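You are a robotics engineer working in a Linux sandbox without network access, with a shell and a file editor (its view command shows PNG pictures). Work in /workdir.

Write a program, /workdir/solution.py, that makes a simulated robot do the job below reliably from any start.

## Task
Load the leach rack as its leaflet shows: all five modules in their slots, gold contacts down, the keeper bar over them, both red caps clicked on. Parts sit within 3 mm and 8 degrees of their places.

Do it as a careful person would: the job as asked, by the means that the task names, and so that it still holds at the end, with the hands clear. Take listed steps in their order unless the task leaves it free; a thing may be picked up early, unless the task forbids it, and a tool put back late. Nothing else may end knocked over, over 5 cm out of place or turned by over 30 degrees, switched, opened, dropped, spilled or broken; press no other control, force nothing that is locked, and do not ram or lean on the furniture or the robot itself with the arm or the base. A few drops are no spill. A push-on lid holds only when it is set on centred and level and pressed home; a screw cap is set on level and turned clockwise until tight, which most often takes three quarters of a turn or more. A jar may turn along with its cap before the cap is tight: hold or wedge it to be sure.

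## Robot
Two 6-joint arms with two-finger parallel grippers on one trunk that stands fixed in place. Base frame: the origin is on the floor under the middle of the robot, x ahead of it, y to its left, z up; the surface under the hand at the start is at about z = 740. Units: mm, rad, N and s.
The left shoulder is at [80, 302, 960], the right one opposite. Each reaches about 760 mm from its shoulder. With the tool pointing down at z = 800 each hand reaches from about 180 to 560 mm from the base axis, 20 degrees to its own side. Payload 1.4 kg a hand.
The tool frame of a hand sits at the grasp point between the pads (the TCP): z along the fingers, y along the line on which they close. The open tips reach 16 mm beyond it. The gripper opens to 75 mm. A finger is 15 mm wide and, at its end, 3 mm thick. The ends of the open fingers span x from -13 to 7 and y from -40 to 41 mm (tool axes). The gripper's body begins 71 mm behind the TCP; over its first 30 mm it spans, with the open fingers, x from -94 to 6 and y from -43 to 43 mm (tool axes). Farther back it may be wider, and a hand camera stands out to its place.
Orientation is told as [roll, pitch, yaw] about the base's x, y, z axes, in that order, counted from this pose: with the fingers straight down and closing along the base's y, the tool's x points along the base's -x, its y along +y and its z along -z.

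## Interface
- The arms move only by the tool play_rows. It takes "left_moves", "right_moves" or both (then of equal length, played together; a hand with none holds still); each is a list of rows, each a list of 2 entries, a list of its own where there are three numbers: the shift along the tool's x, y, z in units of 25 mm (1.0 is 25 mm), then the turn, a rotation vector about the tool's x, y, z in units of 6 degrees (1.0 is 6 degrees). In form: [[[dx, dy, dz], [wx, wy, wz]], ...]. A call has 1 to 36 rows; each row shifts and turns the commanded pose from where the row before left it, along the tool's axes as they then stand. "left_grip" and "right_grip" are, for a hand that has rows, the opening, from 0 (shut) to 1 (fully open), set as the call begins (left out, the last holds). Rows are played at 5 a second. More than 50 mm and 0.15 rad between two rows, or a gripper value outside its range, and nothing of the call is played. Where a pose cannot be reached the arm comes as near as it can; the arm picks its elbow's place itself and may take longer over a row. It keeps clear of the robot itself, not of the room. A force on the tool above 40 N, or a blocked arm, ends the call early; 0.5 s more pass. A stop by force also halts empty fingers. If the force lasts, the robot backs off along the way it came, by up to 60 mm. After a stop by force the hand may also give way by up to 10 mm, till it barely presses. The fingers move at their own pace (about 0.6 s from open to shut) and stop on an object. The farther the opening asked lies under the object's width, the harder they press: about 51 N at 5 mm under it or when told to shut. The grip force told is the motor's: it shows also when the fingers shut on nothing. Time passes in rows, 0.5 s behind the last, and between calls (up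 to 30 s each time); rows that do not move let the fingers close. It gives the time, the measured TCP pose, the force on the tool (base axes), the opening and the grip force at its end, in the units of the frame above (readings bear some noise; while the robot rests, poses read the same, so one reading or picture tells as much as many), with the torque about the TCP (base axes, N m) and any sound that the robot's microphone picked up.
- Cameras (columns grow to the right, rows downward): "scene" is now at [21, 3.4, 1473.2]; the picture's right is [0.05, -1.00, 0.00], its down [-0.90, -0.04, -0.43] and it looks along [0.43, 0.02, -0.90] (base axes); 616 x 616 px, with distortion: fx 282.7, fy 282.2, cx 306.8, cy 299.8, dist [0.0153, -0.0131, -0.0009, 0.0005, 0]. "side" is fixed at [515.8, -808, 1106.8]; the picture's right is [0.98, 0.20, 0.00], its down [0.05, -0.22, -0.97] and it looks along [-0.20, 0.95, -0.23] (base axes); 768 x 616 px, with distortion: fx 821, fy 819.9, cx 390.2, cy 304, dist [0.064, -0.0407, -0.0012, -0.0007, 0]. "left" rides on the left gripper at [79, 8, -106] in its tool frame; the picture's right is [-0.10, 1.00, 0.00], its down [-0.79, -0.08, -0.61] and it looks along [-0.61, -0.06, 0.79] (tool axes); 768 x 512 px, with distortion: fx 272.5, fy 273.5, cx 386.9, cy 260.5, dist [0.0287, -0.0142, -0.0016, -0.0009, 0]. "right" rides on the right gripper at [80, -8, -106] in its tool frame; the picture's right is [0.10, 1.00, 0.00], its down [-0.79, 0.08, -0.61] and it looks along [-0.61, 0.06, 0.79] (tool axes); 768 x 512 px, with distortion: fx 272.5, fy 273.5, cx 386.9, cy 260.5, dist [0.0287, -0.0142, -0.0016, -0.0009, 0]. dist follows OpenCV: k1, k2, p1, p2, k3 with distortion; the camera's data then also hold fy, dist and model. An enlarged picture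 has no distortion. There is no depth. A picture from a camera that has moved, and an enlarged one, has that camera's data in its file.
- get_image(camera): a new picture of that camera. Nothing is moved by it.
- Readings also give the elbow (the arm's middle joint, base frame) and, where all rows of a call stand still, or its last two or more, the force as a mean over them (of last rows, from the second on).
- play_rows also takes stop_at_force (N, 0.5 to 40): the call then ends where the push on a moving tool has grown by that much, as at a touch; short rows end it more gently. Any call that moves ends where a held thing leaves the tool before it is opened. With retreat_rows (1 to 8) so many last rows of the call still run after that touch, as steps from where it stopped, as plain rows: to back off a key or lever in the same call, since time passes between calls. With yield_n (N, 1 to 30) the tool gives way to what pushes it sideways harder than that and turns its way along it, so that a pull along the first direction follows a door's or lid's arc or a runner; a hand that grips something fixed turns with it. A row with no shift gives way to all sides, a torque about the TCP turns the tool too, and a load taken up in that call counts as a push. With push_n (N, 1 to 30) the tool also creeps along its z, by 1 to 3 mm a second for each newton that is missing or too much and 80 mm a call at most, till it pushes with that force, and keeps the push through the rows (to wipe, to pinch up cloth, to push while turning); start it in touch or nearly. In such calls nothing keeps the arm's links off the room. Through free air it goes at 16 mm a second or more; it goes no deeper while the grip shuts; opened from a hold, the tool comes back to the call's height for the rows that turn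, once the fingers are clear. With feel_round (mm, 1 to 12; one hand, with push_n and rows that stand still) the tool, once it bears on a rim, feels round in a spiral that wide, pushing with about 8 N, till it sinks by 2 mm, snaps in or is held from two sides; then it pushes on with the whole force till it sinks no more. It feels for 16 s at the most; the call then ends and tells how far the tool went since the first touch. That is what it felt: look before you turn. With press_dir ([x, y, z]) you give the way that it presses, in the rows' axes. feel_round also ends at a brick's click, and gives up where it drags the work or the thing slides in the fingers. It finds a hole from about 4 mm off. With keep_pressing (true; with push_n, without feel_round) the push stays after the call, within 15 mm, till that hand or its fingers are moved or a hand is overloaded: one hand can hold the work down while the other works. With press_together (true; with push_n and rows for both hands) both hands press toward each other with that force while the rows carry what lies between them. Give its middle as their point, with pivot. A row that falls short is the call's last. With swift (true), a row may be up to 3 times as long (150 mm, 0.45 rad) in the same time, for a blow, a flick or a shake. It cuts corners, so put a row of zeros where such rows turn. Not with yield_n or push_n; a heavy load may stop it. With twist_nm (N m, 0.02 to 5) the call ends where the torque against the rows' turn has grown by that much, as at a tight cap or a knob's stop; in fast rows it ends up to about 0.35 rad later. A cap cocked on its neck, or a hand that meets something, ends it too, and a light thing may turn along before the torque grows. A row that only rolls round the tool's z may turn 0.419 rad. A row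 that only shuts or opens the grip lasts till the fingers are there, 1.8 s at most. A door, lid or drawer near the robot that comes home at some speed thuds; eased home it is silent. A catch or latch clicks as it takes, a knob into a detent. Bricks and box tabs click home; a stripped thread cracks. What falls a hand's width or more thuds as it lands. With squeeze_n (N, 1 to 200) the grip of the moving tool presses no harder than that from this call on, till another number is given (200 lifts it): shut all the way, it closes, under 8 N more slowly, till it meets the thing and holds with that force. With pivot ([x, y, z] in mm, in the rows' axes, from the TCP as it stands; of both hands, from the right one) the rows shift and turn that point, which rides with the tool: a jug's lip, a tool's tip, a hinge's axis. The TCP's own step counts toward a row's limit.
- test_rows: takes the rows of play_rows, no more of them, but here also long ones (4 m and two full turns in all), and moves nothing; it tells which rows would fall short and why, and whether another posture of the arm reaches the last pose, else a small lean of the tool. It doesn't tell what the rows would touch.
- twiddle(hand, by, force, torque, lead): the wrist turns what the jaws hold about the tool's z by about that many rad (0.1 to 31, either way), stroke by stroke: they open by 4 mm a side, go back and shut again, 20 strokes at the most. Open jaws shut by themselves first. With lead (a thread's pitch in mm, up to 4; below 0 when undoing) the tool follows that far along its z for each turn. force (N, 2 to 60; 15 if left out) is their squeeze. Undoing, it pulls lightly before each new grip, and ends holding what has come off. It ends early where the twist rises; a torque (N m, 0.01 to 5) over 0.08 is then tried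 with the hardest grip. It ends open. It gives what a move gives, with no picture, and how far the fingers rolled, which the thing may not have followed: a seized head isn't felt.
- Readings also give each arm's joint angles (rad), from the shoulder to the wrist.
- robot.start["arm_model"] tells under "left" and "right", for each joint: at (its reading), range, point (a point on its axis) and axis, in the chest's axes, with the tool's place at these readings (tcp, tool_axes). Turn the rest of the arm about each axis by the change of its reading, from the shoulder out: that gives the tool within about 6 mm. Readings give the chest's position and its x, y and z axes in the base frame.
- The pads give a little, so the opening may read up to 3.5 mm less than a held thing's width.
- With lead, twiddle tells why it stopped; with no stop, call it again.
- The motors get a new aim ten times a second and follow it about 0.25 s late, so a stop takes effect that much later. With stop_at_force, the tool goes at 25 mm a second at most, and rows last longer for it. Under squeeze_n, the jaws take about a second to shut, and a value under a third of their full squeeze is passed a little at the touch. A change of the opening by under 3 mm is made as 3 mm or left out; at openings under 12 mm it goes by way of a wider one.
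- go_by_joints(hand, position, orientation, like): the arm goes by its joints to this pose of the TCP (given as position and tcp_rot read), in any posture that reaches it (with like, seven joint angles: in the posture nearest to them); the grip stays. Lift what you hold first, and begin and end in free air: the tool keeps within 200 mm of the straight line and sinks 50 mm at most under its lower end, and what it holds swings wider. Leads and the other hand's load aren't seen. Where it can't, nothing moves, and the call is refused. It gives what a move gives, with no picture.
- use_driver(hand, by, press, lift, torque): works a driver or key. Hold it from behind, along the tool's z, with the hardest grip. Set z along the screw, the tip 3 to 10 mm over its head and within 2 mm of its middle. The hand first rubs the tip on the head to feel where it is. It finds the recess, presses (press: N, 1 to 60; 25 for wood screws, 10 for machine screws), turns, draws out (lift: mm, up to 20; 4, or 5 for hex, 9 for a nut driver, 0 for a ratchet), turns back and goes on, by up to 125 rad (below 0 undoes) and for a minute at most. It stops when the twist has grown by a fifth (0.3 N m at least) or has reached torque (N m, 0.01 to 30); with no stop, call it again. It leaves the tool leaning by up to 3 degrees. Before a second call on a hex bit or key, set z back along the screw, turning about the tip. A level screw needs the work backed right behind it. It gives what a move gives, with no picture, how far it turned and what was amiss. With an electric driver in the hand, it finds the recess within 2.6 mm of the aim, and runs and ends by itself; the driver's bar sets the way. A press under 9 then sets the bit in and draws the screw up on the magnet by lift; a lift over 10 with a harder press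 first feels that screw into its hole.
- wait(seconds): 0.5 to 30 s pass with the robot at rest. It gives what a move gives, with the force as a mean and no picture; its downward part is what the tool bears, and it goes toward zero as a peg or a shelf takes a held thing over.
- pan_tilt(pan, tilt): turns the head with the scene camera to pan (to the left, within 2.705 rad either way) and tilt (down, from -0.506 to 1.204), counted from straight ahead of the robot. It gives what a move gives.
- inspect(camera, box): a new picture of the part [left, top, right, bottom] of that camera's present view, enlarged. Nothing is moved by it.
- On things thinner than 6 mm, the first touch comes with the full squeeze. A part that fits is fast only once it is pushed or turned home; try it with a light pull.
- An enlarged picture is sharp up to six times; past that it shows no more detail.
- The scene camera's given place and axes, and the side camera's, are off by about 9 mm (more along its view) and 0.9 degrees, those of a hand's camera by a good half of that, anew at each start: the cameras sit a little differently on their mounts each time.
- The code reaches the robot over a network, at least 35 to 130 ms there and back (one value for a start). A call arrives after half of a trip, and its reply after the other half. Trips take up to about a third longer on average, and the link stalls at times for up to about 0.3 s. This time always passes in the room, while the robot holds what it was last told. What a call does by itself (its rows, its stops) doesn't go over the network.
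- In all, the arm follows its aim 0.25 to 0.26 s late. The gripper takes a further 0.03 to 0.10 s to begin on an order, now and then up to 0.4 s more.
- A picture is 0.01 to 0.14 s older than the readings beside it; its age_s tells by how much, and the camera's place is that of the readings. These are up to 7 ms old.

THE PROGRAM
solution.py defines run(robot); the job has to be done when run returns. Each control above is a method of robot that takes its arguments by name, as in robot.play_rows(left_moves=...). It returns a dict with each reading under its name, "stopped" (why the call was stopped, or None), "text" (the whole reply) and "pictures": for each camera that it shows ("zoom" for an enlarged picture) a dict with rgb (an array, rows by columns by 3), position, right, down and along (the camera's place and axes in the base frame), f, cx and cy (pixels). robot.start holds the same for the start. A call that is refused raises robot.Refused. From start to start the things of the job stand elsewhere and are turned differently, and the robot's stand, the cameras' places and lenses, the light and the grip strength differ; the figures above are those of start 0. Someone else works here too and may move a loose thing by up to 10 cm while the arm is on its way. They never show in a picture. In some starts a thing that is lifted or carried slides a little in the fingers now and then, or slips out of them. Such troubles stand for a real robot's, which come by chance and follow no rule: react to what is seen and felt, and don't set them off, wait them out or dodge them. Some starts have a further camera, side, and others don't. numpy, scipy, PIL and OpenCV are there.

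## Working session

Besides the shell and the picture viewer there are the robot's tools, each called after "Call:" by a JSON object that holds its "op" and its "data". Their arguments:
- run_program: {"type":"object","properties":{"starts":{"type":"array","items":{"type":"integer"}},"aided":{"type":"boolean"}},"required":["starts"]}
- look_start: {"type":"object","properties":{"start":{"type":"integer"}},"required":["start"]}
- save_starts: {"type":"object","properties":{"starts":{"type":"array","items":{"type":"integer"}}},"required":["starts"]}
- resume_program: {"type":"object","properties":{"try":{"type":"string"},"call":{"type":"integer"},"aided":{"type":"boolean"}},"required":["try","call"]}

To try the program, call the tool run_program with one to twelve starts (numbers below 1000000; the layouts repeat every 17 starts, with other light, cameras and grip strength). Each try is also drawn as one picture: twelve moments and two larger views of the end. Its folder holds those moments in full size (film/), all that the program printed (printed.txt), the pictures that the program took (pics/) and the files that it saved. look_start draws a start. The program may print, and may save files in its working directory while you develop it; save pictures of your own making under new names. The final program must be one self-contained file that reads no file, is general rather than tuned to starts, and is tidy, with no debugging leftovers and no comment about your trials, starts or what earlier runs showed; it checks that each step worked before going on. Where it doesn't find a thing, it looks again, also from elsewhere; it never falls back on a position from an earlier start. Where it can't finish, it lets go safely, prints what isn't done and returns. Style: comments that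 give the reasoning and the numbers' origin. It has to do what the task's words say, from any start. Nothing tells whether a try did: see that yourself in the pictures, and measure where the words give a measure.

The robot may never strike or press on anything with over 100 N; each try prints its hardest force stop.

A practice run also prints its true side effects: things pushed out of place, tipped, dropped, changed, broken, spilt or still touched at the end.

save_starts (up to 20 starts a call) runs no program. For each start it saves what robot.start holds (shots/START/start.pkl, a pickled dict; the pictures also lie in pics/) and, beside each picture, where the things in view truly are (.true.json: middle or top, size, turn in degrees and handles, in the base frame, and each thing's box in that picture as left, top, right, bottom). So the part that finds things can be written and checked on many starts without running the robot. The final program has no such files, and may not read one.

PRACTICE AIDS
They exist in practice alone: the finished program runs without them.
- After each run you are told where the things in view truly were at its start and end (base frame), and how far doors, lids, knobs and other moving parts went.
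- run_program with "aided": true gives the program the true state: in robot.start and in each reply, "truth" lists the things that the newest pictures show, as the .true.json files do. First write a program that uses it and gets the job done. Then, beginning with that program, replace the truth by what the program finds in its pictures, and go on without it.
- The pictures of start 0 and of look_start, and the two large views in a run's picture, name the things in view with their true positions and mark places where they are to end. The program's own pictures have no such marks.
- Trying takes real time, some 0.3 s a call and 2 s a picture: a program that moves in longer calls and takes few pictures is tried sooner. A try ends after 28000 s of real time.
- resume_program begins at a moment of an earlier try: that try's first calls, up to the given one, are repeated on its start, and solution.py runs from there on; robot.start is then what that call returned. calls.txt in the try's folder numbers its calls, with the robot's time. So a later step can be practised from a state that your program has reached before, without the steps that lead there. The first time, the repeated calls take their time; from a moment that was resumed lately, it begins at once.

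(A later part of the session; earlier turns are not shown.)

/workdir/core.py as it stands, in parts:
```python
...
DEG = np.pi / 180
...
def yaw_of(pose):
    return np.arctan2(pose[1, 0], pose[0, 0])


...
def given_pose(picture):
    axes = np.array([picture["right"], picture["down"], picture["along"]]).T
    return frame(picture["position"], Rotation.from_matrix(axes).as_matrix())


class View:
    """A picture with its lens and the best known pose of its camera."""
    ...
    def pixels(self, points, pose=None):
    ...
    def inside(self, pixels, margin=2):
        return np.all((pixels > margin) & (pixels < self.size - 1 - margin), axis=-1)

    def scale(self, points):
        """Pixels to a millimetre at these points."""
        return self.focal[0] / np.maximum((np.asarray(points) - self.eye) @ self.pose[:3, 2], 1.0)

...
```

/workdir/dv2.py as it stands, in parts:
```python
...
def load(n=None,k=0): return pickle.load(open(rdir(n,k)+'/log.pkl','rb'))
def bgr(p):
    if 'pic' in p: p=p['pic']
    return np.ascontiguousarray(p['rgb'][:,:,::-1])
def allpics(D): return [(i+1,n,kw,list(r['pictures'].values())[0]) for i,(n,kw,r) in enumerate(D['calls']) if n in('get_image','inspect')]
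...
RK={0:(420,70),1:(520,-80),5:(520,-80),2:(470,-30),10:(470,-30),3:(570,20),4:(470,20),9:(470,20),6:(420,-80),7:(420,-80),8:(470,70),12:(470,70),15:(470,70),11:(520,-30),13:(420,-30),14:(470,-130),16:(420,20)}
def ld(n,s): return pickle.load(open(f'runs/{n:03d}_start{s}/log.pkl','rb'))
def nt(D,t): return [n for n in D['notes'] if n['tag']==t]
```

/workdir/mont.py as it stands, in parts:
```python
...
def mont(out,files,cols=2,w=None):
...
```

```bash
cd /workdir && cat src/d_job.py; cat src/z_dev.py; cat dv2.py; cat sf.py; cat e7.py
```

```text
# ---------------------------------------------------------------- finding things

def blobs(shape, view, z):
    """Level poses at height z for each patch of the shape's tint that has about its length."""
    image = view.tinted(shape.tint)
    scale = view.scale(view.on_plane(view.size / 2, z))[0]
    poses = []
    for threshold, thinnest in shape.patches:
        mask = cv2.morphologyEx((image > threshold).astype(np.uint8), cv2.MORPH_CLOSE, disc(4 * scale))
        mask = cv2.morphologyEx(mask, cv2.MORPH_OPEN, disc(thinnest * scale))
        for contour in cv2.findContours(mask, cv2.RETR_LIST, cv2.CHAIN_APPROX_NONE)[0]:
            if len(contour) < shape.size[0] * scale:
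                continue
            ground = view.on_plane(contour[:, 0], z + shape.corners[:, 2].mean())
            middle, (length, width), angle = cv2.minAreaRect(ground[:, :2].astype(np.float32))
            if width > length:
                length, width, angle = width, length, angle + 90
            # Seen at a slant, a thing's height adds to both its length and its width.
            if 0.7 * shape.size[0] < length < shape.size[0] + 1.3 * shape.size[2] + 6 \
                    and width < shape.size[1] + 1.3 * shape.size[2] + 6:
                if all(np.hypot(*(pose[:2, 3] - middle)) > 3 for pose in poses):
                    poses.append(level([*middle, z], angle * DEG))
    return poses


def disc(width):
    return cv2.getStructuringElement(cv2.MORPH_ELLIPSE, (int(width) | 1,) * 2)


def settle(shape, pose, view, others, span, doubt):
    """Search within span mm of the pose, coarsely and then finely, and fit the best place."""
    start = pose
    while True:
        step = max(span / 8, 0.8)
        turn = step / shape.size[0] * 2
        turns = {} if shape is CAP else {"yaw": (min(4 * turn, 0.25), min(turn, 0.06))}
        start = search(shape, start, view, others, grid(x=(span, step), y=(span, step), **turns), step)
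        if step < 1.6:
            return Fit(shape, pose, doubt, [view], others, start)
        span = 2.5 * step


# ---------------------------------------------------------------- the job

class Part:
    """A loose part, or one in its seat (the seat is a pose in the rack's frame)."""

    def __init__(self, shape, pose):
        self.shape, self.pose = shape, pose


SEATS = ([(LONG, level([x, 0, 0], 90 * DEG)) for x in LONG_SLOTS]
         + [(SHORT, level([x, 0, 0], 90 * DEG)) for x in SHORT_SLOTS]
         + [(BAR, level([0, 0, SHOULDER_Z], 0))]
         + [(CAP, level([side * POST_X, 0, SHOULDER_Z + 8], 0)) for side in (1, -1)])

# How each part is handled: height of the fingertips over its underside, the width gripped, the
# opening to take it and to let it go, how far it sinks from first touch, and grips off its middle.
Handling = collections.namedtuple("Handling", "tip width take free sink offsets")
HANDLING = {LONG: Handling(16, 3, 28, 13, SOCKET_Z, (0, 20, 40)),
            SHORT: Handling(16, 3, 28, 13, SOCKET_Z, (0, 12)),
            BAR: Handling(12, 12, 38, 28, PIN_TIP_Z - SHOULDER_Z, (0, 12)),
            CAP: Handling(3, 16, 36, 28, PIN_TIP_Z - SHOULDER_Z - 8, (0,))}
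Plan = collections.namedtuple("Plan", "cost arm pose seat grasp")
TIP = np.array([0.5, 0, 15.5])      # the middle of the fingers' ends in the tool frame


def grasp_of(tip, lean, offset):
    """The tool in a part's frame, its camera toward -x, with the lowest corner of the fingers at height tip."""
    turn = pointing_down(0, lean)
    return frame(np.array([-offset, 0, tip + 6.5 * abs(np.sin(lean))]) - turn @ TIP, turn)


def turned(shape, pose):
    """The poses in which the part looks the same."""
    count = 12 if shape is CAP else 2
    return [pose @ level([0, 0, 0], 2 * np.pi * k / count) for k in range(count)]


class Job:
    def __init__(self, robot):
        self.robot = robot
        self.arms = [Arm(robot, "left"), Arm(robot, "right")]
        self.head = Head(robot)
        self.rack = self.board = None
        self.loose = []         # (shape, pose) of the parts that lie about
        self.seated = []        # (shape, pose in the rack's frame)

    # ------------------------------------------------------------ getting to know the place

    @property
    def travel_height(self):
        """A module hangs 33 mm under the TCP, and the bar's handle stands 59 mm over the plate."""
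        return (PLATE_Z if self.rack is None else self.rack[2, 3]) + 108

    def park(self, arm):
        """Beside the board and well over the things there, out of the scene camera's way."""
        goal = frame([290, arm.sign * 440, 960], pointing_down(arm.sign * 20 * DEG, 0))
        arm.follow(arm.crossing(arm.angles(goal), self.travel_height + 20))

    def search_rack(self):
        for x, y in itertools.product((470, 340, 600), (0, 200, -200)):
            view = self.head.picture(square([x, y, PLATE_Z], 220))
            for pose in blobs(RACK, view, PLATE_Z):
                close = self.head.picture(square(pose[:3, 3], 110))
                fits = [settle(RACK, pose @ level([0, 0, 0], turn), close, [], 10, spread(15, 2))
                        for turn in (0, 90 * DEG)]
                fit = max(fits, key=lambda fit: fit.share[0])
                if fit.share[0] > 0.7:
                    return max(turned(RACK, fit.pose), key=lambda pose: pose[0, 0])
        raise Trouble("the rack is not to be seen")

    def calibrate(self):
        """Find the joints' offsets, the cameras' true poses and the rack's, from looks at the rack."""
        by_head = self.search_rack()
        self.rack = guess = level(by_head[:3, 3], yaw_of(by_head))
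        sights = self.sights = []

        def adjust():
            def misfit(x):
                rack = level(guess[:3, 3] + x[12:15], yaw_of(guess) + x[15])
                off = [gap(rack, self.arms[i].chain.pose(q + x[6 * i:6 * i + 6]) @ self.arms[i].mount @ seen)
                       for i, q, seen in sights]
                return np.r_[(np.array(off) / spread(0.7, 0.2)).ravel(), x[:12] / 0.03, x[12:] / [15, 15, 15, 0.02]]

            x = least_squares(misfit, np.zeros(16), x_scale="jac").x
            self.arms[0].offsets, self.arms[1].offsets = x[:6], x[6:12]
            self.rack = level(guess[:3, 3] + x[12:15], yaw_of(guess) + x[15])
            self.residual = misfit(x)[:-16].reshape(-1, 6) * spread(0.7, 0.2)

        for index, arm in enumerate(self.arms):
            pictures, before = [], len(sights)
            for yaw, leans, distance in ((0, (-5, -20, -35), 270), (-45, (0, -15, -30, -40), 240),
                                         (-90, (-10, -25, -40), 230), (-75, (-35, -45), 200),
                                         (-20, (-35, -45), 200), (30, (-15, -30, -40), 230)):
                for lean in leans:
                    turn = pointing_down(arm.sign * yaw * DEG, lean * DEG)
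                    # The camera has a free view from its picture's top down to the fingertips,
                    # which lie 33 degrees off the tool's z.
                    spot = arm.mount[:3, 3] + distance * (rot(-Y * 19 * DEG) @ Z)
                    goal = frame(self.rack[:3, 3] - turn @ spot, turn)
                    goal[2, 3] = max(goal[2, 3], self.rack[2, 3] + 90)
                    if self.strain(arm, goal, FULL_OPENING, []) < np.inf:
                        break
                else:
                    continue
                arm.approach(goal, height=self.travel_height + 20, opening=FULL_OPENING)
                view = arm.picture()
                pictures.append(arm.last_picture)
                if len(pictures) == 1:
                    arm.mount = find_mount(arm.side, pictures)
                    view.pose = arm.pose @ arm.mount
                hand = [(gripper(FULL_OPENING), arm.pose)]
                fit = settle(RACK, self.rack, view, hand, 45, spread(20, 5))
                fit = Fit(RACK, fit.pose, spread(20, 5), [view], hand, reaches=(6, 3, 3, 1.5, 0.8, 0.8))
                if fit.share[0] > 0.6:
                    sights.append((index, arm.motors, inverse(view.pose) @ fit.pose))
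                    adjust()
            if len(sights) - before < 2:
                raise Trouble(f"the {arm.side} hand's camera does not make out the rack")
            arm.mount = find_mount(arm.side, pictures)
            adjust()
            self.park(arm)

        def head_misfit(x):
            moved = nudged(self.head.lens.pose, x) @ inverse(self.head.lens.pose) @ by_head
            return np.r_[gap(self.rack, moved) / spread([0.2, 0.2, 0.7], [0.3, 0.3, 0.1]), x / spread(10, 1)]

        self.head.error = nudged(np.eye(4), least_squares(head_misfit, np.zeros(6)).x)
        board = self.rack @ frame([0, 0, -8])
        view = self.head.picture(square(board[:3, 3], 330))
        self.board = settle(BOARD, board, view, [], 80, spread([50, 50, 0.1], [0.01, 0.01, 10])).pose

    def floor(self, point):
        """The height of what a thing at this place would stand on."""
        for shape, pose in ((RACK, self.rack), (BOARD, self.board)):
            if np.all(np.abs(apply(inverse(pose), point)[:2]) < shape.size[:2] / 2):
                return pose[2, 3]
        return self.board[2, 3] - 8

    def surroundings(self, rack=None, without=None):
        """All that is known to stand about, as (shape, pose)."""
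        rack = self.rack if rack is None else rack
        things = [(RACK, rack)] + [(shape, rack @ seat) for shape, seat in self.seated]
        things += [(shape, pose) for shape, pose in self.loose if pose is not without]
        return things + [(HOLDERS[shape], pose) for shape, pose in self.loose if shape in HOLDERS]

    def spot_parts(self, view):
        """Replace what is known of the loose parts in this view by what it shows."""
        fixed = [(RACK, self.rack)] + [(shape, self.rack @ seat) for shape, seat in self.seated]
        self.loose = [(shape, pose) for shape, pose in self.loose
                      if not view.inside(view.pixels(apply(pose, shape.corners)), 8).all()]
        for shape in (BAR, CAP, LONG, SHORT):
            found = []
            for pose in blobs(shape, view, self.board[2, 3]):
                pixel = view.pixels(pose[:3, 3])
                pose[:3, 3] = view.on_plane(pixel, self.floor(pose[:3, 3]))[0]
                others = fixed + ([(HOLDERS[shape], pose)] if shape in HOLDERS else [])
                fit = settle(shape, pose, view, others, 8, spread([8, 8, 0.7], [0.5, 0.5, 8]))
                if fit.share[0] > 0.55 and view.inside(view.pixels(apply(fit.pose, shape.corners))).all():
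                    found.append(fit)
            for fit in sorted(found, key=lambda fit: -fit.share[0]):
                if all(clearance(shape, fit.pose, other, pose) > 0 for other, pose in self.loose + fixed[1:]):
                    self.loose.append((shape, fit.pose))

    def survey(self, wanted):
        """Look over the board, and round it while fewer parts are known than wanted lists."""
        tiles = [(0, y) for y in (-180, 180, 0)] + list(itertools.product((-110, 110), (-90, 90, -270, 270)))
        for number, (x, y) in enumerate(tiles):
            have = [shape for shape, _ in self.loose]
            if number >= 3 and all(have.count(shape) >= wanted.count(shape) for shape in wanted):
                break
            self.spot_parts(self.head.picture(square(apply(self.board, [x, y, 0]), 150)))

    # ------------------------------------------------------------ choosing hand and grip

    def strain(self, arm, goal, opening, things):
        """How hard a tool pose is on reach, joint limits and elbow room; infinite where it won't do."""
        q, error = arm.chain.solve(shifted(goal, Z * 45), arm.chain.zero)
        margin = np.minimum(q - arm.chain.low, arm.chain.high - q)
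        if error > 0.1 or margin[2] < 0.25 or margin.min() < 0.12:
            return np.inf
        hand = gripper(opening)
        room = min([clearance(hand, goal, STAND, np.eye(4)) - 12]
                   + [clearance(hand, goal, shape, pose) for shape, pose in things
                      if np.linalg.norm(pose[:3, 3] - goal[:3, 3]) < 100 + shape.size[:2].max() / 2])
        if room < 1:
            return np.inf
        return (0.5 / margin[2]) ** 2 + (0.15 / np.delete(margin, 2).min()) ** 2 + (3 / room) ** 2

    def plan(self, shape, pose, seat, rack, arms=None):
        """The easiest way to take the part from its pose to its seat, or None."""
        how = HANDLING[shape]
        at_start = self.surroundings(without=pose) + [(BOARD, self.board)]
        at_seat = self.surroundings(rack, without=pose)
        best = None
        for arm, lean, offset in itertools.product(arms or self.arms, (-12, -22, -32, 0, 15, -42), how.offsets):
            cost = ((lean + 12) / 22) ** 2 + (offset / 60) ** 2
            if best and cost > best.cost:
                continue
            grasp = grasp_of(how.tip, lean * DEG, offset)
            taking, start = min(((self.strain(arm, way @ grasp, how.take, at_start), way)
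                                 for way in turned(shape, pose)), key=lambda pair: pair[0])
            if cost + taking < (best.cost if best else np.inf):
                putting, end = min(((self.strain(arm, rack @ way @ grasp, how.free, at_seat), way)
                                    for way in turned(shape, seat)), key=lambda pair: pair[0])
                if cost + taking + putting < (best.cost if best else np.inf):
                    best = Plan(cost + taking + putting, arm, start, end, grasp)
        return best

    # ------------------------------------------------------------ taking and seating a part

    def take(self, shape, plan, others):
        """Grip the part; gives its pose in the tool frame."""
        arm, pose, how = plan.arm, plan.pose, HANDLING[shape]
        for attempt, rise in enumerate((45, 0, 0, 0)):
            arm.approach(shifted(pose @ plan.grasp, Z * rise), 30 if rise else 38,
                         self.travel_height if rise else None, how.take)
            view = arm.picture(np.vstack([square(corner, 12) for corner in apply(pose, shape.corners)]))
            hidden = others + [(gripper(how.take), arm.pose)]
            if shape in HOLDERS:
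                doubt = spread([4, 6, 1], [1, 0.3, 4])
                hidden.append((HOLDERS[shape], pose))
            else:
                doubt = spread(6, 0.5 if shape is CAP else 5)
            fit = settle(shape, pose, view, hidden, 12 if rise else 5, doubt)
            if fit.share[0] < 0.4:
                raise Trouble(f"the {shape.name} is not where it was")
            pose = fit.pose
            off = gap(pose, arm.pose @ inverse(plan.grasp))
            print('   take', rise, off.round(2), fit.share, fit.doubt.round(2))
            if not rise and np.all(np.abs(off[:3]) < [2, 1.5, 1.5]):
                break
        arm.grip(0)
        if not how.width - 4 < arm.opening < how.width + 2:
            raise Trouble(f"the fingers missed the {shape.name}")
        return between_pads(inverse(arm.pose) @ pose)

    def measure(self, arm, shape, held):
        """The rack and the held part as they now are, in this arm's reckoning."""
        hand = (gripper(HANDLING[shape].width), arm.pose)
        part = arm.pose @ held
        near = arm.picture(np.vstack([apply(self.rack, RACK.corners), apply(part, shape.corners)]))
        far = self.head.picture(square(self.rack[:3, 3] + Z * 20, 95))
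        hidden = self.surroundings()[1:] + [hand, (shape, part)]
        by_hand = settle(RACK, self.rack, near, hidden, 6, spread([4, 4, 1.5], [0.5, 0.5, 2]))
        by_head = settle(RACK, self.rack, far, hidden, 6, spread([4, 4, 0.01], [0.01, 0.01, 2]))
        if by_hand.share[0] < 0.4 or by_head.share[0] < 0.4:
            raise Trouble("the rack is not where it was")
        self.rack, rack = by_head.pose, by_hand.pose
        far.pose = rack @ inverse(self.rack) @ far.pose
        hidden = self.surroundings(rack) + [hand]
        # The pads fix the part sideways; in their plane it may have slid or turned.
        steps = grid(x=(10, 1), z=(8, 1), pitch=(8 * DEG, 2 * DEG))
        start = search(shape, part, far if shape in HOLDERS else near, hidden, steps, 1.0)
        fit = Fit(shape, part, spread([4, 0.3, 3], [0.4, 3, 0.4]), [near, far], hidden, start)
        print('   measure', by_hand.share, by_head.share, gap(self.rack, rack).round(2), fit.share, gap(part, fit.pose).round(2), fit.doubt.round(2))
        return rack, inverse(arm.pose) @ fit.pose

    def put(self, shape, plan, held):
        arm, how, rack = plan.arm, HANDLING[shape], self.rack
        hover = shifted(plan.seat, Z * (how.sink + 4))
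        for attempt in range(14):
            arm.approach(rack @ hover @ inverse(held), height=None if attempt else self.travel_height)
            rack, held = self.measure(arm, shape, held)
            ends = np.outer([-1, 1], X) * (0 if shape is CAP else shape.size[0] / 2)
            off = apply(inverse(rack @ hover) @ arm.pose @ held, ends) - ends
            print('  hover', off.ravel().round(2))
            if np.any(np.abs(off) > np.array([0.9, 0.9, 2]) + 0.05 * attempt):
                continue
            arm.slide(-Z * (how.sink + 4 + 2), step=7)
            left = (inverse(rack @ plan.seat) @ arm.pose @ held)[2, 3]
            print('  down', gap(rack @ plan.seat, arm.pose @ held).round(2), arm.reply[arm.side + '_contact_force'])
            if shape is CAP:
                for force in (5, 10, 15, 20, 25, 30, 35):
                    arm.press(force, 2)
                    left = (inverse(rack @ plan.seat) @ arm.pose @ held)[2, 3]
                    print('  press', force, gap(rack @ plan.seat, arm.pose @ held).round(2), arm.reply[arm.side + '_contact_force'], arm.reply['text'].count('click'))
                    if 'click' in arm.reply['text']:
                        print(arm.reply['text'][-300:])
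                        break
                arm.press(0)
            if left < 3 or shape is CAP:
                arm.wanted = arm.motors
                arm.follow([arm.wanted])
                arm.grip(how.free)
                arm.slide(Z * 40)
                return
        raise Trouble(f"the {shape.name} does not go into its place")

    def load(self, shape, seat):
        plans = [(self.plan(shape, pose, seat, self.rack), pose) for kind, pose in self.loose if kind is shape]
        plans = [pair for pair in plans if pair[0]]
        if not plans:
            raise Trouble(f"no {shape.name} within reach")
        plan, pose = min(plans, key=lambda pair: pair[0].cost)
        print(shape.name, plan.arm.side, round(plan.cost, 2), pose[:3, 3].round(), 'lean', round(np.arcsin(plan.grasp[0, 2]) / DEG), plan.grasp[:3, 3].round(1),
              'yaws', round(yaw_of(plan.pose) / DEG), round(yaw_of(plan.seat) / DEG))
        held = self.take(shape, plan, self.surroundings(without=pose))
        self.loose = [pair for pair in self.loose if pair[1] is not pose]
        self.put(shape, plan, held)
        self.seated.append((shape, seat))
        self.park(plan.arm)
        view = self.head.picture(square(self.rack[:3, 3] + Z * 20, 95))
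        self.rack = settle(RACK, self.rack, view, self.surroundings()[1:], 6, spread([4, 4, 0.01], [0.01, 0.01, 2])).pose
        fit = Fit(shape, self.rack @ seat, spread([3, 0.5, 3], [1, 3, 0.5]), [view], self.surroundings()[:len(self.seated)])
        print('  check', gap(self.rack @ seat, fit.pose).round(2), fit.share)


def between_pads(held):
    """The held pose after the pads have laid the part's y axis along their own."""
    across = held[:3, 1] * np.sign(held[1, 1])
    turn = rot(np.cross(across, Y)) @ held[:3, :3]
    middle = apply(held, Z * 15) * [1, 0, 1]
    return frame(middle - turn @ Z * 15, turn)


def run(robot):
    job = Job(robot)
    for arm in job.arms:
        job.park(arm)
    job.head.turn_to(np.array([470, 0, PLATE_Z]))
    job.calibrate()
    print(job.rack[:3, 3], yaw_of(job.rack) / DEG, [a.offsets.round(3) for a in job.arms], gap(job.rack, job.board))
    print(np.c_[job.residual[:, :3], job.residual[:, 3:] / DEG].round(2))
    job.survey([shape for shape, _ in SEATS])
    for shape, pose in job.loose:
        print(shape.name, pose[:3, 3].round(1), round(yaw_of(pose) / DEG, 1))
    for shape, seat in SEATS:
        job.load(shape, seat)

# ---- dev logging
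import pickle as _pk, traceback as _tb
np.set_printoptions(suppress=True, precision=3, linewidth=170)
NOTES = []
def note(tag, **kw):
    if 'view' in kw: kw['pose'] = kw.pop('view').pose; kw['pic'] = list(_Rec.log[-1][2]['pictures'].values())[0]
    NOTES.append(dict(tag=tag, call=len(_Rec.log), **kw))
class _Rec:
    log = []
    def __init__(s, r): s._r = r; s.start = r.start; s.Refused = r.Refused; s.truth = r.start.get('truth')
    def __getattr__(s, n):
        f = getattr(s._r, n)
        def g(**kw):
            r = f(**kw); _Rec.log.append((n, kw, dict(r)))
            if r.get('truth'): s.truth = r['truth']
            if r.get('stopped'): print('  [stopped]', len(_Rec.log), n, r['stopped'])
            return r
        return g
_fit = Fit.__init__
def _logged(self, shape, prior, prior_doubt, views, others=(), start=None, **kw):
    _fit(self, shape, prior, prior_doubt, views, others, start, **kw)
    NOTES.append(dict(tag='fit', call=len(_Rec.log), shape=shape.name, prior=prior, start=start, prior_doubt=prior_doubt, pose=self.pose, share=self.share, doubt=self.doubt,
                      views=[(v.call, v.pose.copy()) for v in views], points=[shape.outline(v, self.pose, others)[0] for v in views]))
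Fit.__init__ = _logged
_view = View.__init__
def _v(self, *a): _view(self, *a); self.call = len(_Rec.log)
View.__init__ = _v
np.set_printoptions(legacy='1.25')
_run = run
def run(robot):
    try: _run(_Rec(robot))
    except Exception: print(_tb.format_exc())
    _pk.dump(dict(start=robot.start, calls=_Rec.log, notes=NOTES), open('log.pkl', 'wb'))
import pickle,glob,sys,cv2,numpy as np
from mont import mont
np.set_printoptions(suppress=True,precision=3,linewidth=170)
def rdir(n=None,k=0):
    return sorted(glob.glob('runs/*'))[-1] if n is None else (sorted(glob.glob(f'runs/{n:03d}_*'))[k] if k<=0 else f'runs/{n:03d}_start{k}')
def load(n=None,k=0): return pickle.load(open(rdir(n,k)+'/log.pkl','rb'))
def bgr(p):
    if 'pic' in p: p=p['pic']
    return np.ascontiguousarray(p['rgb'][:,:,::-1])
def allpics(D): return [(i+1,n,kw,list(r['pictures'].values())[0]) for i,(n,kw,r) in enumerate(D['calls']) if n in('get_image','inspect')]
from core import *
def draw(view,items,k=1,crop=None):
    im=cv2.resize(np.ascontiguousarray(view.rgb[:,:,::-1]).astype(np.uint8),None,fx=k,fy=k,interpolation=cv2.INTER_CUBIC);U=[]
    for shape,pose,others,col in items:
        P=shape.outline(view,pose,others)[0] if others is not None else shape.wire
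        for u in view.pixels(apply(pose,P)):
            if np.abs(u).max()<5000: cv2.circle(im,tuple((((u+.5)*k-.5)*16).astype(int)),14,col,-1,cv2.LINE_AA,4)
    if crop is not None: im=im[int(crop[1]*k):int(crop[3]*k),int(crop[0]*k):int(crop[2]*k)]
    return im
def dg(v): return np.r_[v[:3],v[3:]/DEG].round(2)
RK={0:(420,70),1:(520,-80),5:(520,-80),2:(470,-30),10:(470,-30),3:(570,20),4:(470,20),9:(470,20),6:(420,-80),7:(420,-80),8:(470,70),12:(470,70),15:(470,70),11:(520,-30),13:(420,-30),14:(470,-130),16:(420,20)}
def ld(n,s): return pickle.load(open(f'runs/{n:03d}_start{s}/log.pkl','rb'))
def nt(D,t): return [n for n in D['notes'] if n['tag']==t]
# show fits: python sf.py run start callfrom callto [shape]
from dv2 import *
def pic_at(D,c): return list(D['calls'][c-1][2]['pictures'].values())[0]
def fits(D,a,b,name=None):
    out={}
    for n in D['notes']:
        if n['tag']=='fit' and a<=n['call']<=b and (name is None or name in n['shape']):
            for (c,P),pts,sh in zip(n['views'],n['points'],n['share']): out.setdefault(c,[]).append((n,P,pts,sh))
    ims=[]
    for c in sorted(out):
        p=pic_at(D,c);im=bgr(p).copy();y=14
        for n,P,pts,sh in out[c]:
            col=(0,255,255) if n['shape'] in('rack','board') else (255,0,255)
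            for u in View(p,P).pixels(apply(n['pose'],pts)): cv2.circle(im,tuple((u*16).astype(int)),12,col,-1,cv2.LINE_AA,4)
            cv2.putText(im,'%d %s %.2f'%(c,n['shape'],sh),(3,y),0,.5,(0,0,255),1);y+=15
        ims.append(im)
    return ims
if __name__=='__main__':
    A=sys.argv;D=pickle.load(open(f'runs/{int(A[1]):03d}_start{A[2]}/log.pkl','rb'));ims=fits(D,int(A[3]),int(A[4]),A[5] if len(A)>5 else None)
    print(len(ims));ims=ims[-12:];mont('v/a.png',ims,3 if len(ims)>4 else 2,600 if len(ims)>4 else None)
def run(robot):
    job = Job(robot)
    for arm in job.arms: job.park(arm)
    job.head.turn_to(np.array([470, 0, PLATE_Z]))
    job.calibrate()
    job.survey([shape for shape, _ in SEATS])
    note('loose',loose=[(s.name,p) for s,p in job.loose],rack=job.rack,board=job.board,error=job.head.error)
    n0=len(job.sights);rng=np.random.default_rng(1)
    for i,arm in enumerate(job.arms):
        k=0
        for t in range(200):
            p=job.rack[:3,3]+[rng.uniform(-120,60),rng.uniform(-170,170),rng.uniform(90,130)]
            G=frame(p,pointing_down(rng.uniform(-100,100)*DEG,rng.uniform(-35,10)*DEG))
            u=arm.lens.pixels(apply(job.rack,square([0,0,0],50)),G@arm.mount)
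            if not (arm.lens.inside(u).all() and u[:,1].max()<260) or job.strain(arm,G,75.,[])==np.inf: continue
            arm.approach(G,height=job.travel_height+20);view=arm.picture();hand=[(gripper(75.),arm.pose)]
            fit=settle(RACK,job.rack,view,hand,15,spread(20,5));fit=Fit(RACK,fit.pose,spread(20,5),[view],hand)
            if fit.share[0]>.7: job.sights.append((i,arm.motors,inverse(view.pose)@fit.pose));k+=1
            if k==7: break
        job.park(arm)
    note('cal',sights=job.sights,n0=n0,mounts=[a.mount for a in job.arms],offsets=[a.offsets for a in job.arms],rack=job.rack,lag=[a.lag for a in job.arms])
    print(n0,len(job.sights),len(job.loose))
```

View /workdir/start0/pics/000_side.png

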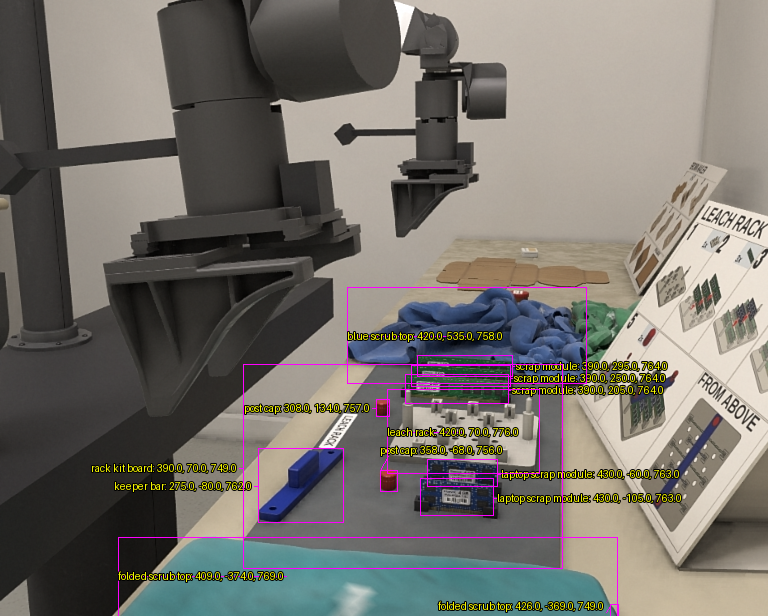

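```bash
cd /workdir && cat t7.py; cat mont.py; ls runs/012_start1 runs/011_start0; ls shots | head -50; cat shots/1/pics/*scene*.true.json | head -c 3000
```

```text
from dv2 import *
for s in (1,3,8,11,13,14):
    D=ld(12,s);c=nt(D,'cal')[0];true=level([*RK[s],756.3],0)
    class R: start=D['start']
    arms=[Arm(R,'left'),Arm(R,'right')]
    print('start',s,'est rack err',dg(gap(true,c['rack'])))
    for i in (0,1):
        a=arms[i];S=[(q,seen,k<c['n0']) for k,(j,q,seen) in enumerate(c['sights']) if j==i];M=c['mounts'][i]
        E=np.array([gap(a.chain.pose(q),true@inverse(seen)@inverse(M)) for q,seen,_ in S])
        cv=np.array([gap(c['rack'],a.chain.pose(q+c['offsets'][i])@M@seen) for q,seen,tr in S if not tr])
        def f(x,sig):
            return np.r_[np.ravel([gap(true,a.chain.pose(q+x[:6]+x[6:12]*-a.chain.jacobian(q)[1][2]/400)@nudged(np.eye(4),x[12:18])@M@seen)/spread(.7,.2) for q,seen,_ in S]),x/sig]
        print(' ',a.side,len(S),'tool err mean',dg(E.mean(0)),'sd',dg(E.std(0)),'| crossval rms',dg(np.sqrt((cv**2).mean(0))))
        for name,sig in (('off',np.r_[[.05]*6,[1e-6]*12]),('off+sag',np.r_[[.05]*6,[.05]*6,[1e-6]*6]),('off+tool',np.r_[[.05]*6,[1e-6]*6,[10]*3,[.05]*3])):
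            r=least_squares(f,np.zeros(18),args=(sig,),x_scale='jac');res=r.fun[:-18].reshape(-1,6)*spread(.7,.2)
            print('    ',name,dg(np.sqrt((res**2).mean(0))),(r.x[:6]*1e3).round(),(r.x[6:12]*1e3).round() if 'sag' in name else dg(r.x[12:]) if 'tool' in name else '')
import sys,cv2,numpy as np
def mont(out,files,cols=2,w=None):
    ims=[cv2.imread(f) if isinstance(f,str) else f for f in files]
    if w: ims=[cv2.resize(i,(w,int(i.shape[0]*w/i.shape[1])),interpolation=cv2.INTER_AREA if w<i.shape[1] else cv2.INTER_CUBIC) for i in ims]
    H=max(i.shape[0] for i in ims);W=max(i.shape[1] for i in ims)
    rows=(len(ims)+cols-1)//cols
    M=np.zeros((rows*H,cols*W,3),np.uint8)
    for k,i in enumerate(ims):
        M[k//cols*H:k//cols*H+i.shape[0],k%cols*W:k%cols*W+i.shape[1]]=i
    cv2.imwrite(out,M)
if __name__=='__main__':
    mont(sys.argv[1],sys.argv[4:],int(sys.argv[2]),int(sys.argv[3]) or None)
runs/011_start0:
calls.txt
film
film.png
log.pkl
pics
printed.txt
solution.py

runs/012_start1:
calls.txt
film
film.png
log.pkl
pics
printed.txt
solution.py
0
1
10
100
101
102
103
104
105
106
107
108
109
11
110
111
112
113
114
115
116
117
118
119
12
13
14
15
16
2
3
4
5
6
7
8
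9
{"time_s": 0.0, "things": [{"name": "scrap module", "centre": [490.0, 55.0, 764.0], "size": [133.0, 3.0, 30.0], "yaw": 0.0, "tilt": 0, "foot_top_z": [749.0, 779.0], "box": [208, 331, 220, 376]}, {"name": "laptop scrap module", "centre": [530.0, -210.0, 763.0], "size": [68.0, 3.0, 30.0], "yaw": 0.0, "tilt": 0, "foot_top_z": [748.0, 778.0], "box": [296, 302, 305, 323]}, {"name": "scrap module", "centre": [490.0, 100.0, 764.0], "size": [133.0, 3.0, 30.0], "yaw": 0.0, "tilt": 0, "foot_top_z": [749.0, 779.0], "box": [191, 335, 202, 382]}, {"name": "laptop scrap module", "centre": [530.0, -255.0, 763.0], "size": [68.0, 3.0, 30.0], "yaw": 0.0, "tilt": 0, "foot_top_z": [748.0, 778.0], "box": [312, 306, 319, 319]}, {"name": "scrap module", "centre": [490.0, 145.0, 764.0], "size": [133.0, 3.0, 30.0], "yaw": 0.0, "tilt": 0, "foot_top_z": [749.0, 779.0], "box": [173, 341, 184, 388]}, {"name": "keeper bar", "centre": [343.0, -215.0, 760.0], "size": [22.0, 156.0, 28.0], "yaw": 23.0, "tilt": 10, "foot_top_z": [740.0, 781.0], "box": [303, 347, 349, 391]}, {"name": "post cap", "centre": [643.0, -287.0, 748.0], "size": [16.0, 16.0, 16.0], "yaw": -87.0, "tilt": 90, "foot_top_z": [738.0, 758.0]}, {"name": "post cap", "centre": [445.0, -289.0, 756.0], "size": [16.0, 16.0, 16.0], "yaw": -164.0, "tilt": 0, "foot_top_z": [748.0, 764.0], "box": [334, 325, 339, 332]}, {"name": "rack kit board", "centre": [490.0, -80.0, 749.0], "size": [540.0, 270.0, 18.0], "yaw": -90.0, "tilt": 0, "foot_top_z": [740.0, 759.0], "box": [160, 295, 370, 423]}, {"name": "leach rack", "centre": [520.0, -80.0, 776.0], "size": [152.0, 156.0, 56.0], "yaw": -90.0, "tilt": 0, "foot_top_z": [748.0, 805.0], "box": [228, 302, 293, 362]}, {"name": "blue scrub top", "centre": [520.0, 385.0, 758.0], "corners": [[300.0, 225.0, 766.0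], [641.0, 166.0, 749.0], [637.0, 608.0, 748.0], [553.0, 671.0, 750.0]], "top_z": 818.0, "own_corners": [[437.0, 581.0, 742.0], [304.0, 230.0, 741.0], [613.0, 164.0, 741.0], [581.0, 663.0, 747.0]], "lies_open": 0.38, "neck": [635.0, 385.0, 752.0], "box": [-26, 319, 172, 485]}, {"name": "folded scrub top", "centre": [509.0, -524.0, 769.0], "size": [286.0, 372.0, 20.0], "yaw": -89.0, "tilt": 0, "foot_top_z": [760.0, 779.0], "box": [337, 259, 416, 346]}, {"name": "folded scrub top", "centre": [526.0, -519.0, 749.0], "size": [286.0, 372.0, 20.0], "yaw": -91.0, "tilt": 0, "foot_top_z": [736.0, 762.0], "box": [336, 262, 416, 348]}]}
```

```bash
cd /workdir && cat > t8.py <<'E'
from dv2 import *
import json
for s in (1,3,8,11,13,14):
    D=ld(12,s);L=nt(D,'loose')[0]
    T=json.load(open(glob.glob(f'shots/{s}/pics/*scene*.true.json')[0]))['things']
    print('start',s,'rack',L['rack'][:3,3],'board',L['board'][:3,3])
    off=L['rack'][:3,3]-[*RK[s],756.3]
    for t in T:
        if t['name'] in('scrap module','laptop scrap module','keeper bar','post cap'):
            c=np.array(t['centre']);d=[(np.linalg.norm((p[:2,3]-off[:2])-c[:2]),n,p) for n,p in L['loose']];e,n,p=min(d,key=lambda a:a[0])
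            print('  ',t['name'],c,t['yaw'],t['tilt'],'->',(n,(p[:3,3]-off-c).round(1),round(yaw_of(p)/DEG)) if e<20 else 'MISSED')
E
python t8.py
python - <<'E'
import json,glob
for s in range(17):
    T=[]
    for f in glob.glob(f'/workdir/shots/{s}/pics/*.true.json'):
        for t in json.load(open(f))['things']:
            if t['name'] in('keeper bar','post cap','leach rack'):
                k=(t['name'][:4],tuple(int(v) for v in t['centre']),int(t['yaw']),t['tilt'])
                if k not in T: T.append(k)
    print(s,sorted(T))
E
```

```text
start 1 rack [520.    -86.289 753.922] board [487.748 -84.979 745.919]
   scrap module [490.  55. 764.] 0.0 0 -> ('long module', array([  4.4,   1.4, -15.7]), 179)
   laptop scrap module [ 530. -210.  763.] 0.0 0 -> ('short module', array([ -0.7,  -0.4, -14.7]), 179)
   scrap module [490. 100. 764.] 0.0 0 -> ('long module', array([  2.8,   1. , -15.7]), 179)
   laptop scrap module [ 530. -255.  763.] 0.0 0 -> ('short module', array([ -1.5,  -0.3, -14.7]), 179)
   scrap module [490. 145. 764.] 0.0 0 -> ('long module', array([  3.8,   0.7, -15.7]), -1)
   keeper bar [ 343. -215.  760.] 23.0 10 -> MISSED
   post cap [ 643. -287.  748.] -87.0 90 -> MISSED
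   post cap [ 445. -289.  756.] -164.0 0 -> ('cap', array([-2. ,  0.5, -7.7]), 134)
start 3 rack [572.646  24.634 756.997] board [539.85   25.447 748.996]
   scrap module [540. 155. 764.] 0.0 0 -> ('long module', array([ -0.5,   0.3, -15.7]), 1)
   laptop scrap module [ 580. -110.  763.] 0.0 0 -> ('short module', array([  1. ,  -0.3, -14.7]), 0)
   scrap module [540. 200. 764.] 0.0 0 -> ('long module', array([ -1.4,   0. , -15.7]), 0)
   laptop scrap module [ 580. -155.  763.] 0.0 0 -> ('short module', array([  2.8,  -0. , -14.7]), -180)
   scrap module [540. 245. 764.] 0.0 0 -> ('long module', array([ -1.4,  -0.1, -15.7]), 1)
   keeper bar [ 462. -157.  762.] -50.0 0 -> MISSED
   post cap [424. -73. 756.] 140.0 0 -> ('cap', array([ 1.9, -1.6, -7.7]), 178)
   post cap [669. -88. 756.] -89.0 0 -> ('cap', array([ 1.9,  0.7, -7.7]), 179)
start 8 rack [473.863  76.312 756.575] board [441.869  76.109 748.571]
   scrap module [440. 205. 764.] 0.0 0 -> ('long module', array([ -2. ,  -0.3, -15.7]), 1)
   laptop scrap module [480. -60. 763.] 0.0 0 -> ('short module', array([  5.6,  -0.2, -14.7]), 1)
   scrap module [440. 250. 764.] 0.0 0 -> ('long module', array([ -3. ,  -0.4, -15.7]), 1)
   laptop scrap module [ 480. -105.  763.] 0.0 0 -> ('short module', array([  3.5,  -0.1, -14.7]), 1)
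   scrap module [440. 295. 764.] 0.0 0 -> ('long module', array([ -3.7,  -0.4, -15.7]), 1)
   keeper bar [303. 108. 762.] -139.0 8 -> MISSED
   post cap [539. 208. 757.] 136.0 0 -> ('cap', array([-1.4,  1.6, -8.7]), 22)
   post cap [565. -58. 756.] 44.0 0 -> ('cap', array([ 3.4,  1.7, -7.7]), -178)
start 11 rack [519.995 -25.257 753.99 ] board [487.648 -25.136 745.986]
   scrap module [490. 105. 764.] 0.0 0 -> ('long module', array([ -1.6,   0.4, -15.7]), 1)
   laptop scrap module [ 530. -160.  763.] 0.0 0 -> ('short module', array([  2.9,  -0.3, -14.7]), 1)
   scrap module [490. 150. 764.] 0.0 0 -> ('long module', array([ -1.5,   0.2, -15.7]), 1)
   laptop scrap module [ 530. -205.  763.] 0.0 0 -> ('short module', array([  3.4,  -0.1, -14.7]), 1)
   scrap module [490. 195. 764.] 0.0 0 -> ('long module', array([ -2. ,  -0. , -15.7]), 1)
   keeper bar [ 356. -128.  762.] 15.0 0 -> ('keeper bar', array([  1.5,  -1.9, -13.8]), 105)
   post cap [ 457. -200.  756.] 125.0 0 -> ('cap', array([ 3.1, -1.2, -7.7]), 176)
   post cap [ 340. -261.  748.] -123.0 0 -> ('cap', array([ 3.4, -2.6, -7.7]), 135)
start 13 rack [428.649 -33.342 751.453] board [397.263 -31.828 743.453]
   scrap module [390. 105. 764.] 0.0 0 -> ('long module', array([  2.7,   1.2, -15.7]), 179)
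   laptop scrap module [ 430. -160.  763.] 0.0 0 -> ('short module', array([ -0.9,  -0.6, -14.7]), 179)
   scrap module [390. 150. 764.] 0.0 0 -> ('long module', array([  3.5,   0.9, -15.7]), 179)
   laptop scrap module [ 430. -205.  763.] 0.0 0 -> ('short module', array([ -2.1,  -0.4, -14.7]), 179)
   scrap module [390. 195. 764.] 0.0 0 -> ('long module', array([  4.6,   0.9, -15.7]), 179)
   keeper bar [ 420. -262.  762.] -90.0 0 -> ('keeper bar', array([ -3.6,   0.4, -13.7]), 179)
   post cap [ 286. -151.  756.] -66.0 0 -> ('cap', array([-1.4,  2.1, -7.7]), 130)
   post cap [ 237. -111.  748.] 97.0 0 -> ('cap', array([-1.8,  3.9, -7.7]), 132)
start 14 rack [ 466.917 -128.035  753.837] board [ 434.799 -127.474  745.837]
   scrap module [440.   5. 764.] 0.0 0 -> ('long module', array([ -0.1,  -0.1, -15.7]), -1)
   laptop scrap module [ 480. -260.  763.] 0.0 0 -> ('short module', array([  1. ,  -0.3, -14.7]), -180)
   scrap module [440.  50. 764.] 0.0 0 -> ('long module', array([  0.7,   0.9, -15.7]), 0)
   laptop scrap module [ 480. -305.  763.] 0.0 0 -> ('short module', array([  0.7,  -0.4, -14.7]), 180)
   scrap module [440.  95. 764.] 0.0 0 -> ('long module', array([ -0.3,   0.6, -15.7]), 0)
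   keeper bar [ 470. -362.  762.] -90.0 0 -> ('keeper bar', array([  0.6,  -0.1, -13.8]), 180)
   post cap [329.  43. 757.] -137.0 0 -> ('cap', array([ 0.2, -0.2, -8.7]), -1)
   post cap [ 551. -309.  756.] -28.0 0 -> ('cap', array([ 1.4, -0.8, -7.7]), 159)
0 [('keep', (275, -80, 762), -7, 0), ('leac', (420, 70, 776), -90, 0), ('post', (308, 134, 757), 171, 0), ('post', (358, -68, 756), 126, 0)]
1 [('keep', (343, -215, 760), 23, 10), ('leac', (520, -80, 776), -90, 0), ('post', (445, -289, 756), -164, 0), ('post', (643, -287, 748), -87, 90)]
2 [('keep', (470, -262, 762), -90, 0), ('leac', (470, -30, 776), -90, 0), ('post', (321, -119, 756), 122, 0), ('post', (355, 33, 757), 178, 0)]
3 [('keep', (462, -157, 762), -50, 0), ('leac', (570, 20, 776), -90, 0), ('post', (424, -73, 756), 140, 0), ('post', (669, -88, 756), -89, 0)]
4 [('keep', (440, -208, 762), 86, 0), ('leac', (470, 20, 776), -90, 0), ('post', (308, -21, 756), 44, 0), ('post', (402, -157, 756), 174, 0)]
5 [('keep', (520, -312, 762), -90, 0), ('leac', (520, -80, 776), -90, 0), ('post', (361, -302, 756), -145, 0), ('post', (414, -37, 757), 154, 0)]
6 [('keep', (420, -312, 762), -90, 0), ('leac', (420, -80, 776), -90, 0), ('post', (307, -83, 756), -99, 0), ('post', (492, 23, 757), 171, 0)]
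7 [('keep', (420, -312, 762), -90, 0), ('leac', (420, -80, 776), -90, 0), ('post', (305, 2, 757), 110, 0), ('post', (512, 20, 757), 178, 0)]
8 [('keep', (303, 108, 762), -139, 8), ('leac', (470, 70, 776), -90, 0), ('post', (539, 208, 757), 136, 0), ('post', (565, -58, 756), 44, 0)]
9 [('keep', (470, -212, 762), -90, 0), ('leac', (470, 20, 776), -90, 0), ('post', (346, 58, 757), 60, 0), ('post', (359, 8, 756), -62, 0)]
10 [('keep', (492, -263, 762), 99, 0), ('leac', (470, -30, 776), -90, 0), ('post', (354, -85, 756), -126, 0), ('post', (362, -148, 756), -117, 0)]
11 [('keep', (356, -128, 762), 15, 0), ('leac', (520, -30, 776), -90, 0), ('post', (340, -261, 748), -123, 0), ('post', (457, -200, 756), 125, 0)]
12 [('keep', (306, -59, 762), 175, 0), ('leac', (470, 70, 776), -90, 0), ('post', (525, -153, 756), 80, 0), ('post', (558, -102, 756), 65, 0)]
13 [('keep', (420, -262, 762), -90, 0), ('leac', (420, -30, 776), -90, 0), ('post', (237, -111, 748), 97, 0), ('post', (286, -151, 756), -66, 0)]
14 [('keep', (470, -362, 762), -90, 0), ('leac', (470, -130, 776), -90, 0), ('post', (329, 43, 757), -137, 0), ('post', (551, -309, 756), -28, 0)]
15 [('keep', (470, -162, 762), -90, 0), ('leac', (470, 70, 776), -90, 0), ('post', (350, 1, 756), -84, 0), ('post', (412, -41, 756), -77, 0)]
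16 [('keep', (420, -212, 762), -90, 0), ('leac', (420, 20, 776), -90, 0), ('post', (292, 11, 756), -36, 0), ('post', (408, -79, 756), 70, 0)]
```

View /workdir/runs/011_start0/film.png

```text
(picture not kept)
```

```bash
cd /workdir && cat > t9.py <<'E'
from dv2 import *
import json
ims=[]
for s,name,k in ((1,'keeper bar',0),(1,'post cap',0),(3,'keeper bar',0),(8,'keeper bar',0),(11,'keeper bar',0),(13,'keeper bar',0)):
    D=ld(12,s);L=nt(D,'loose')[0]
    T=json.load(open(glob.glob(f'shots/{s}/pics/*scene*.true.json')[0]))['things']
    t=[t for t in T if t['name']==name][k]
    off=L['rack'][:3,3]-[*RK[s],756.3];c=np.array(t['centre'])+off
    best=None
    for i,n,kw,p in allpics(D):
        if i<=L['call'] and kw.get('camera')=='scene' and n=='inspect':
            v=View(p,given_pose(p)@L['error']);u=v.pixels(c)
            if v.inside(u,5):
                sc=v.scale(c)+min(min(u.min(),(v.size-u).min()),200)/100
                if best is None or sc>best[0]: best=(sc,i,p,u,v)
    if best is None: print(s,name,'not in view');continue
    _,i,p,u,v=best;im=cv2.copyMakeBorder(bgr(p),150,150,150,150,0);x,y=u.astype(int);ims.append(im[y:y+300,x:x+300]);print(s,name,i,u,v.scale(c),p['rgb'].shape)
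mont('v/a.png',ims,3,450)
E
python t9.py
```

```text
1 keeper bar 36 [389.401 334.517] 1.9031534716163896 (616, 616, 3)
1 post cap 42 [162.613 220.74 ] 1.662945746716821 (616, 616, 3)
3 keeper bar 26 [301.946 395.467] 1.9321888118382013 (616, 616, 3)
8 keeper bar 36 [426.694 312.474] 1.871807722649415 (616, 616, 3)
11 keeper bar 35 [315.172 310.023] 1.8822847318527716 (616, 616, 3)
13 keeper bar 43 [247.895 389.472] 1.794057960846865 (616, 616, 3)
```

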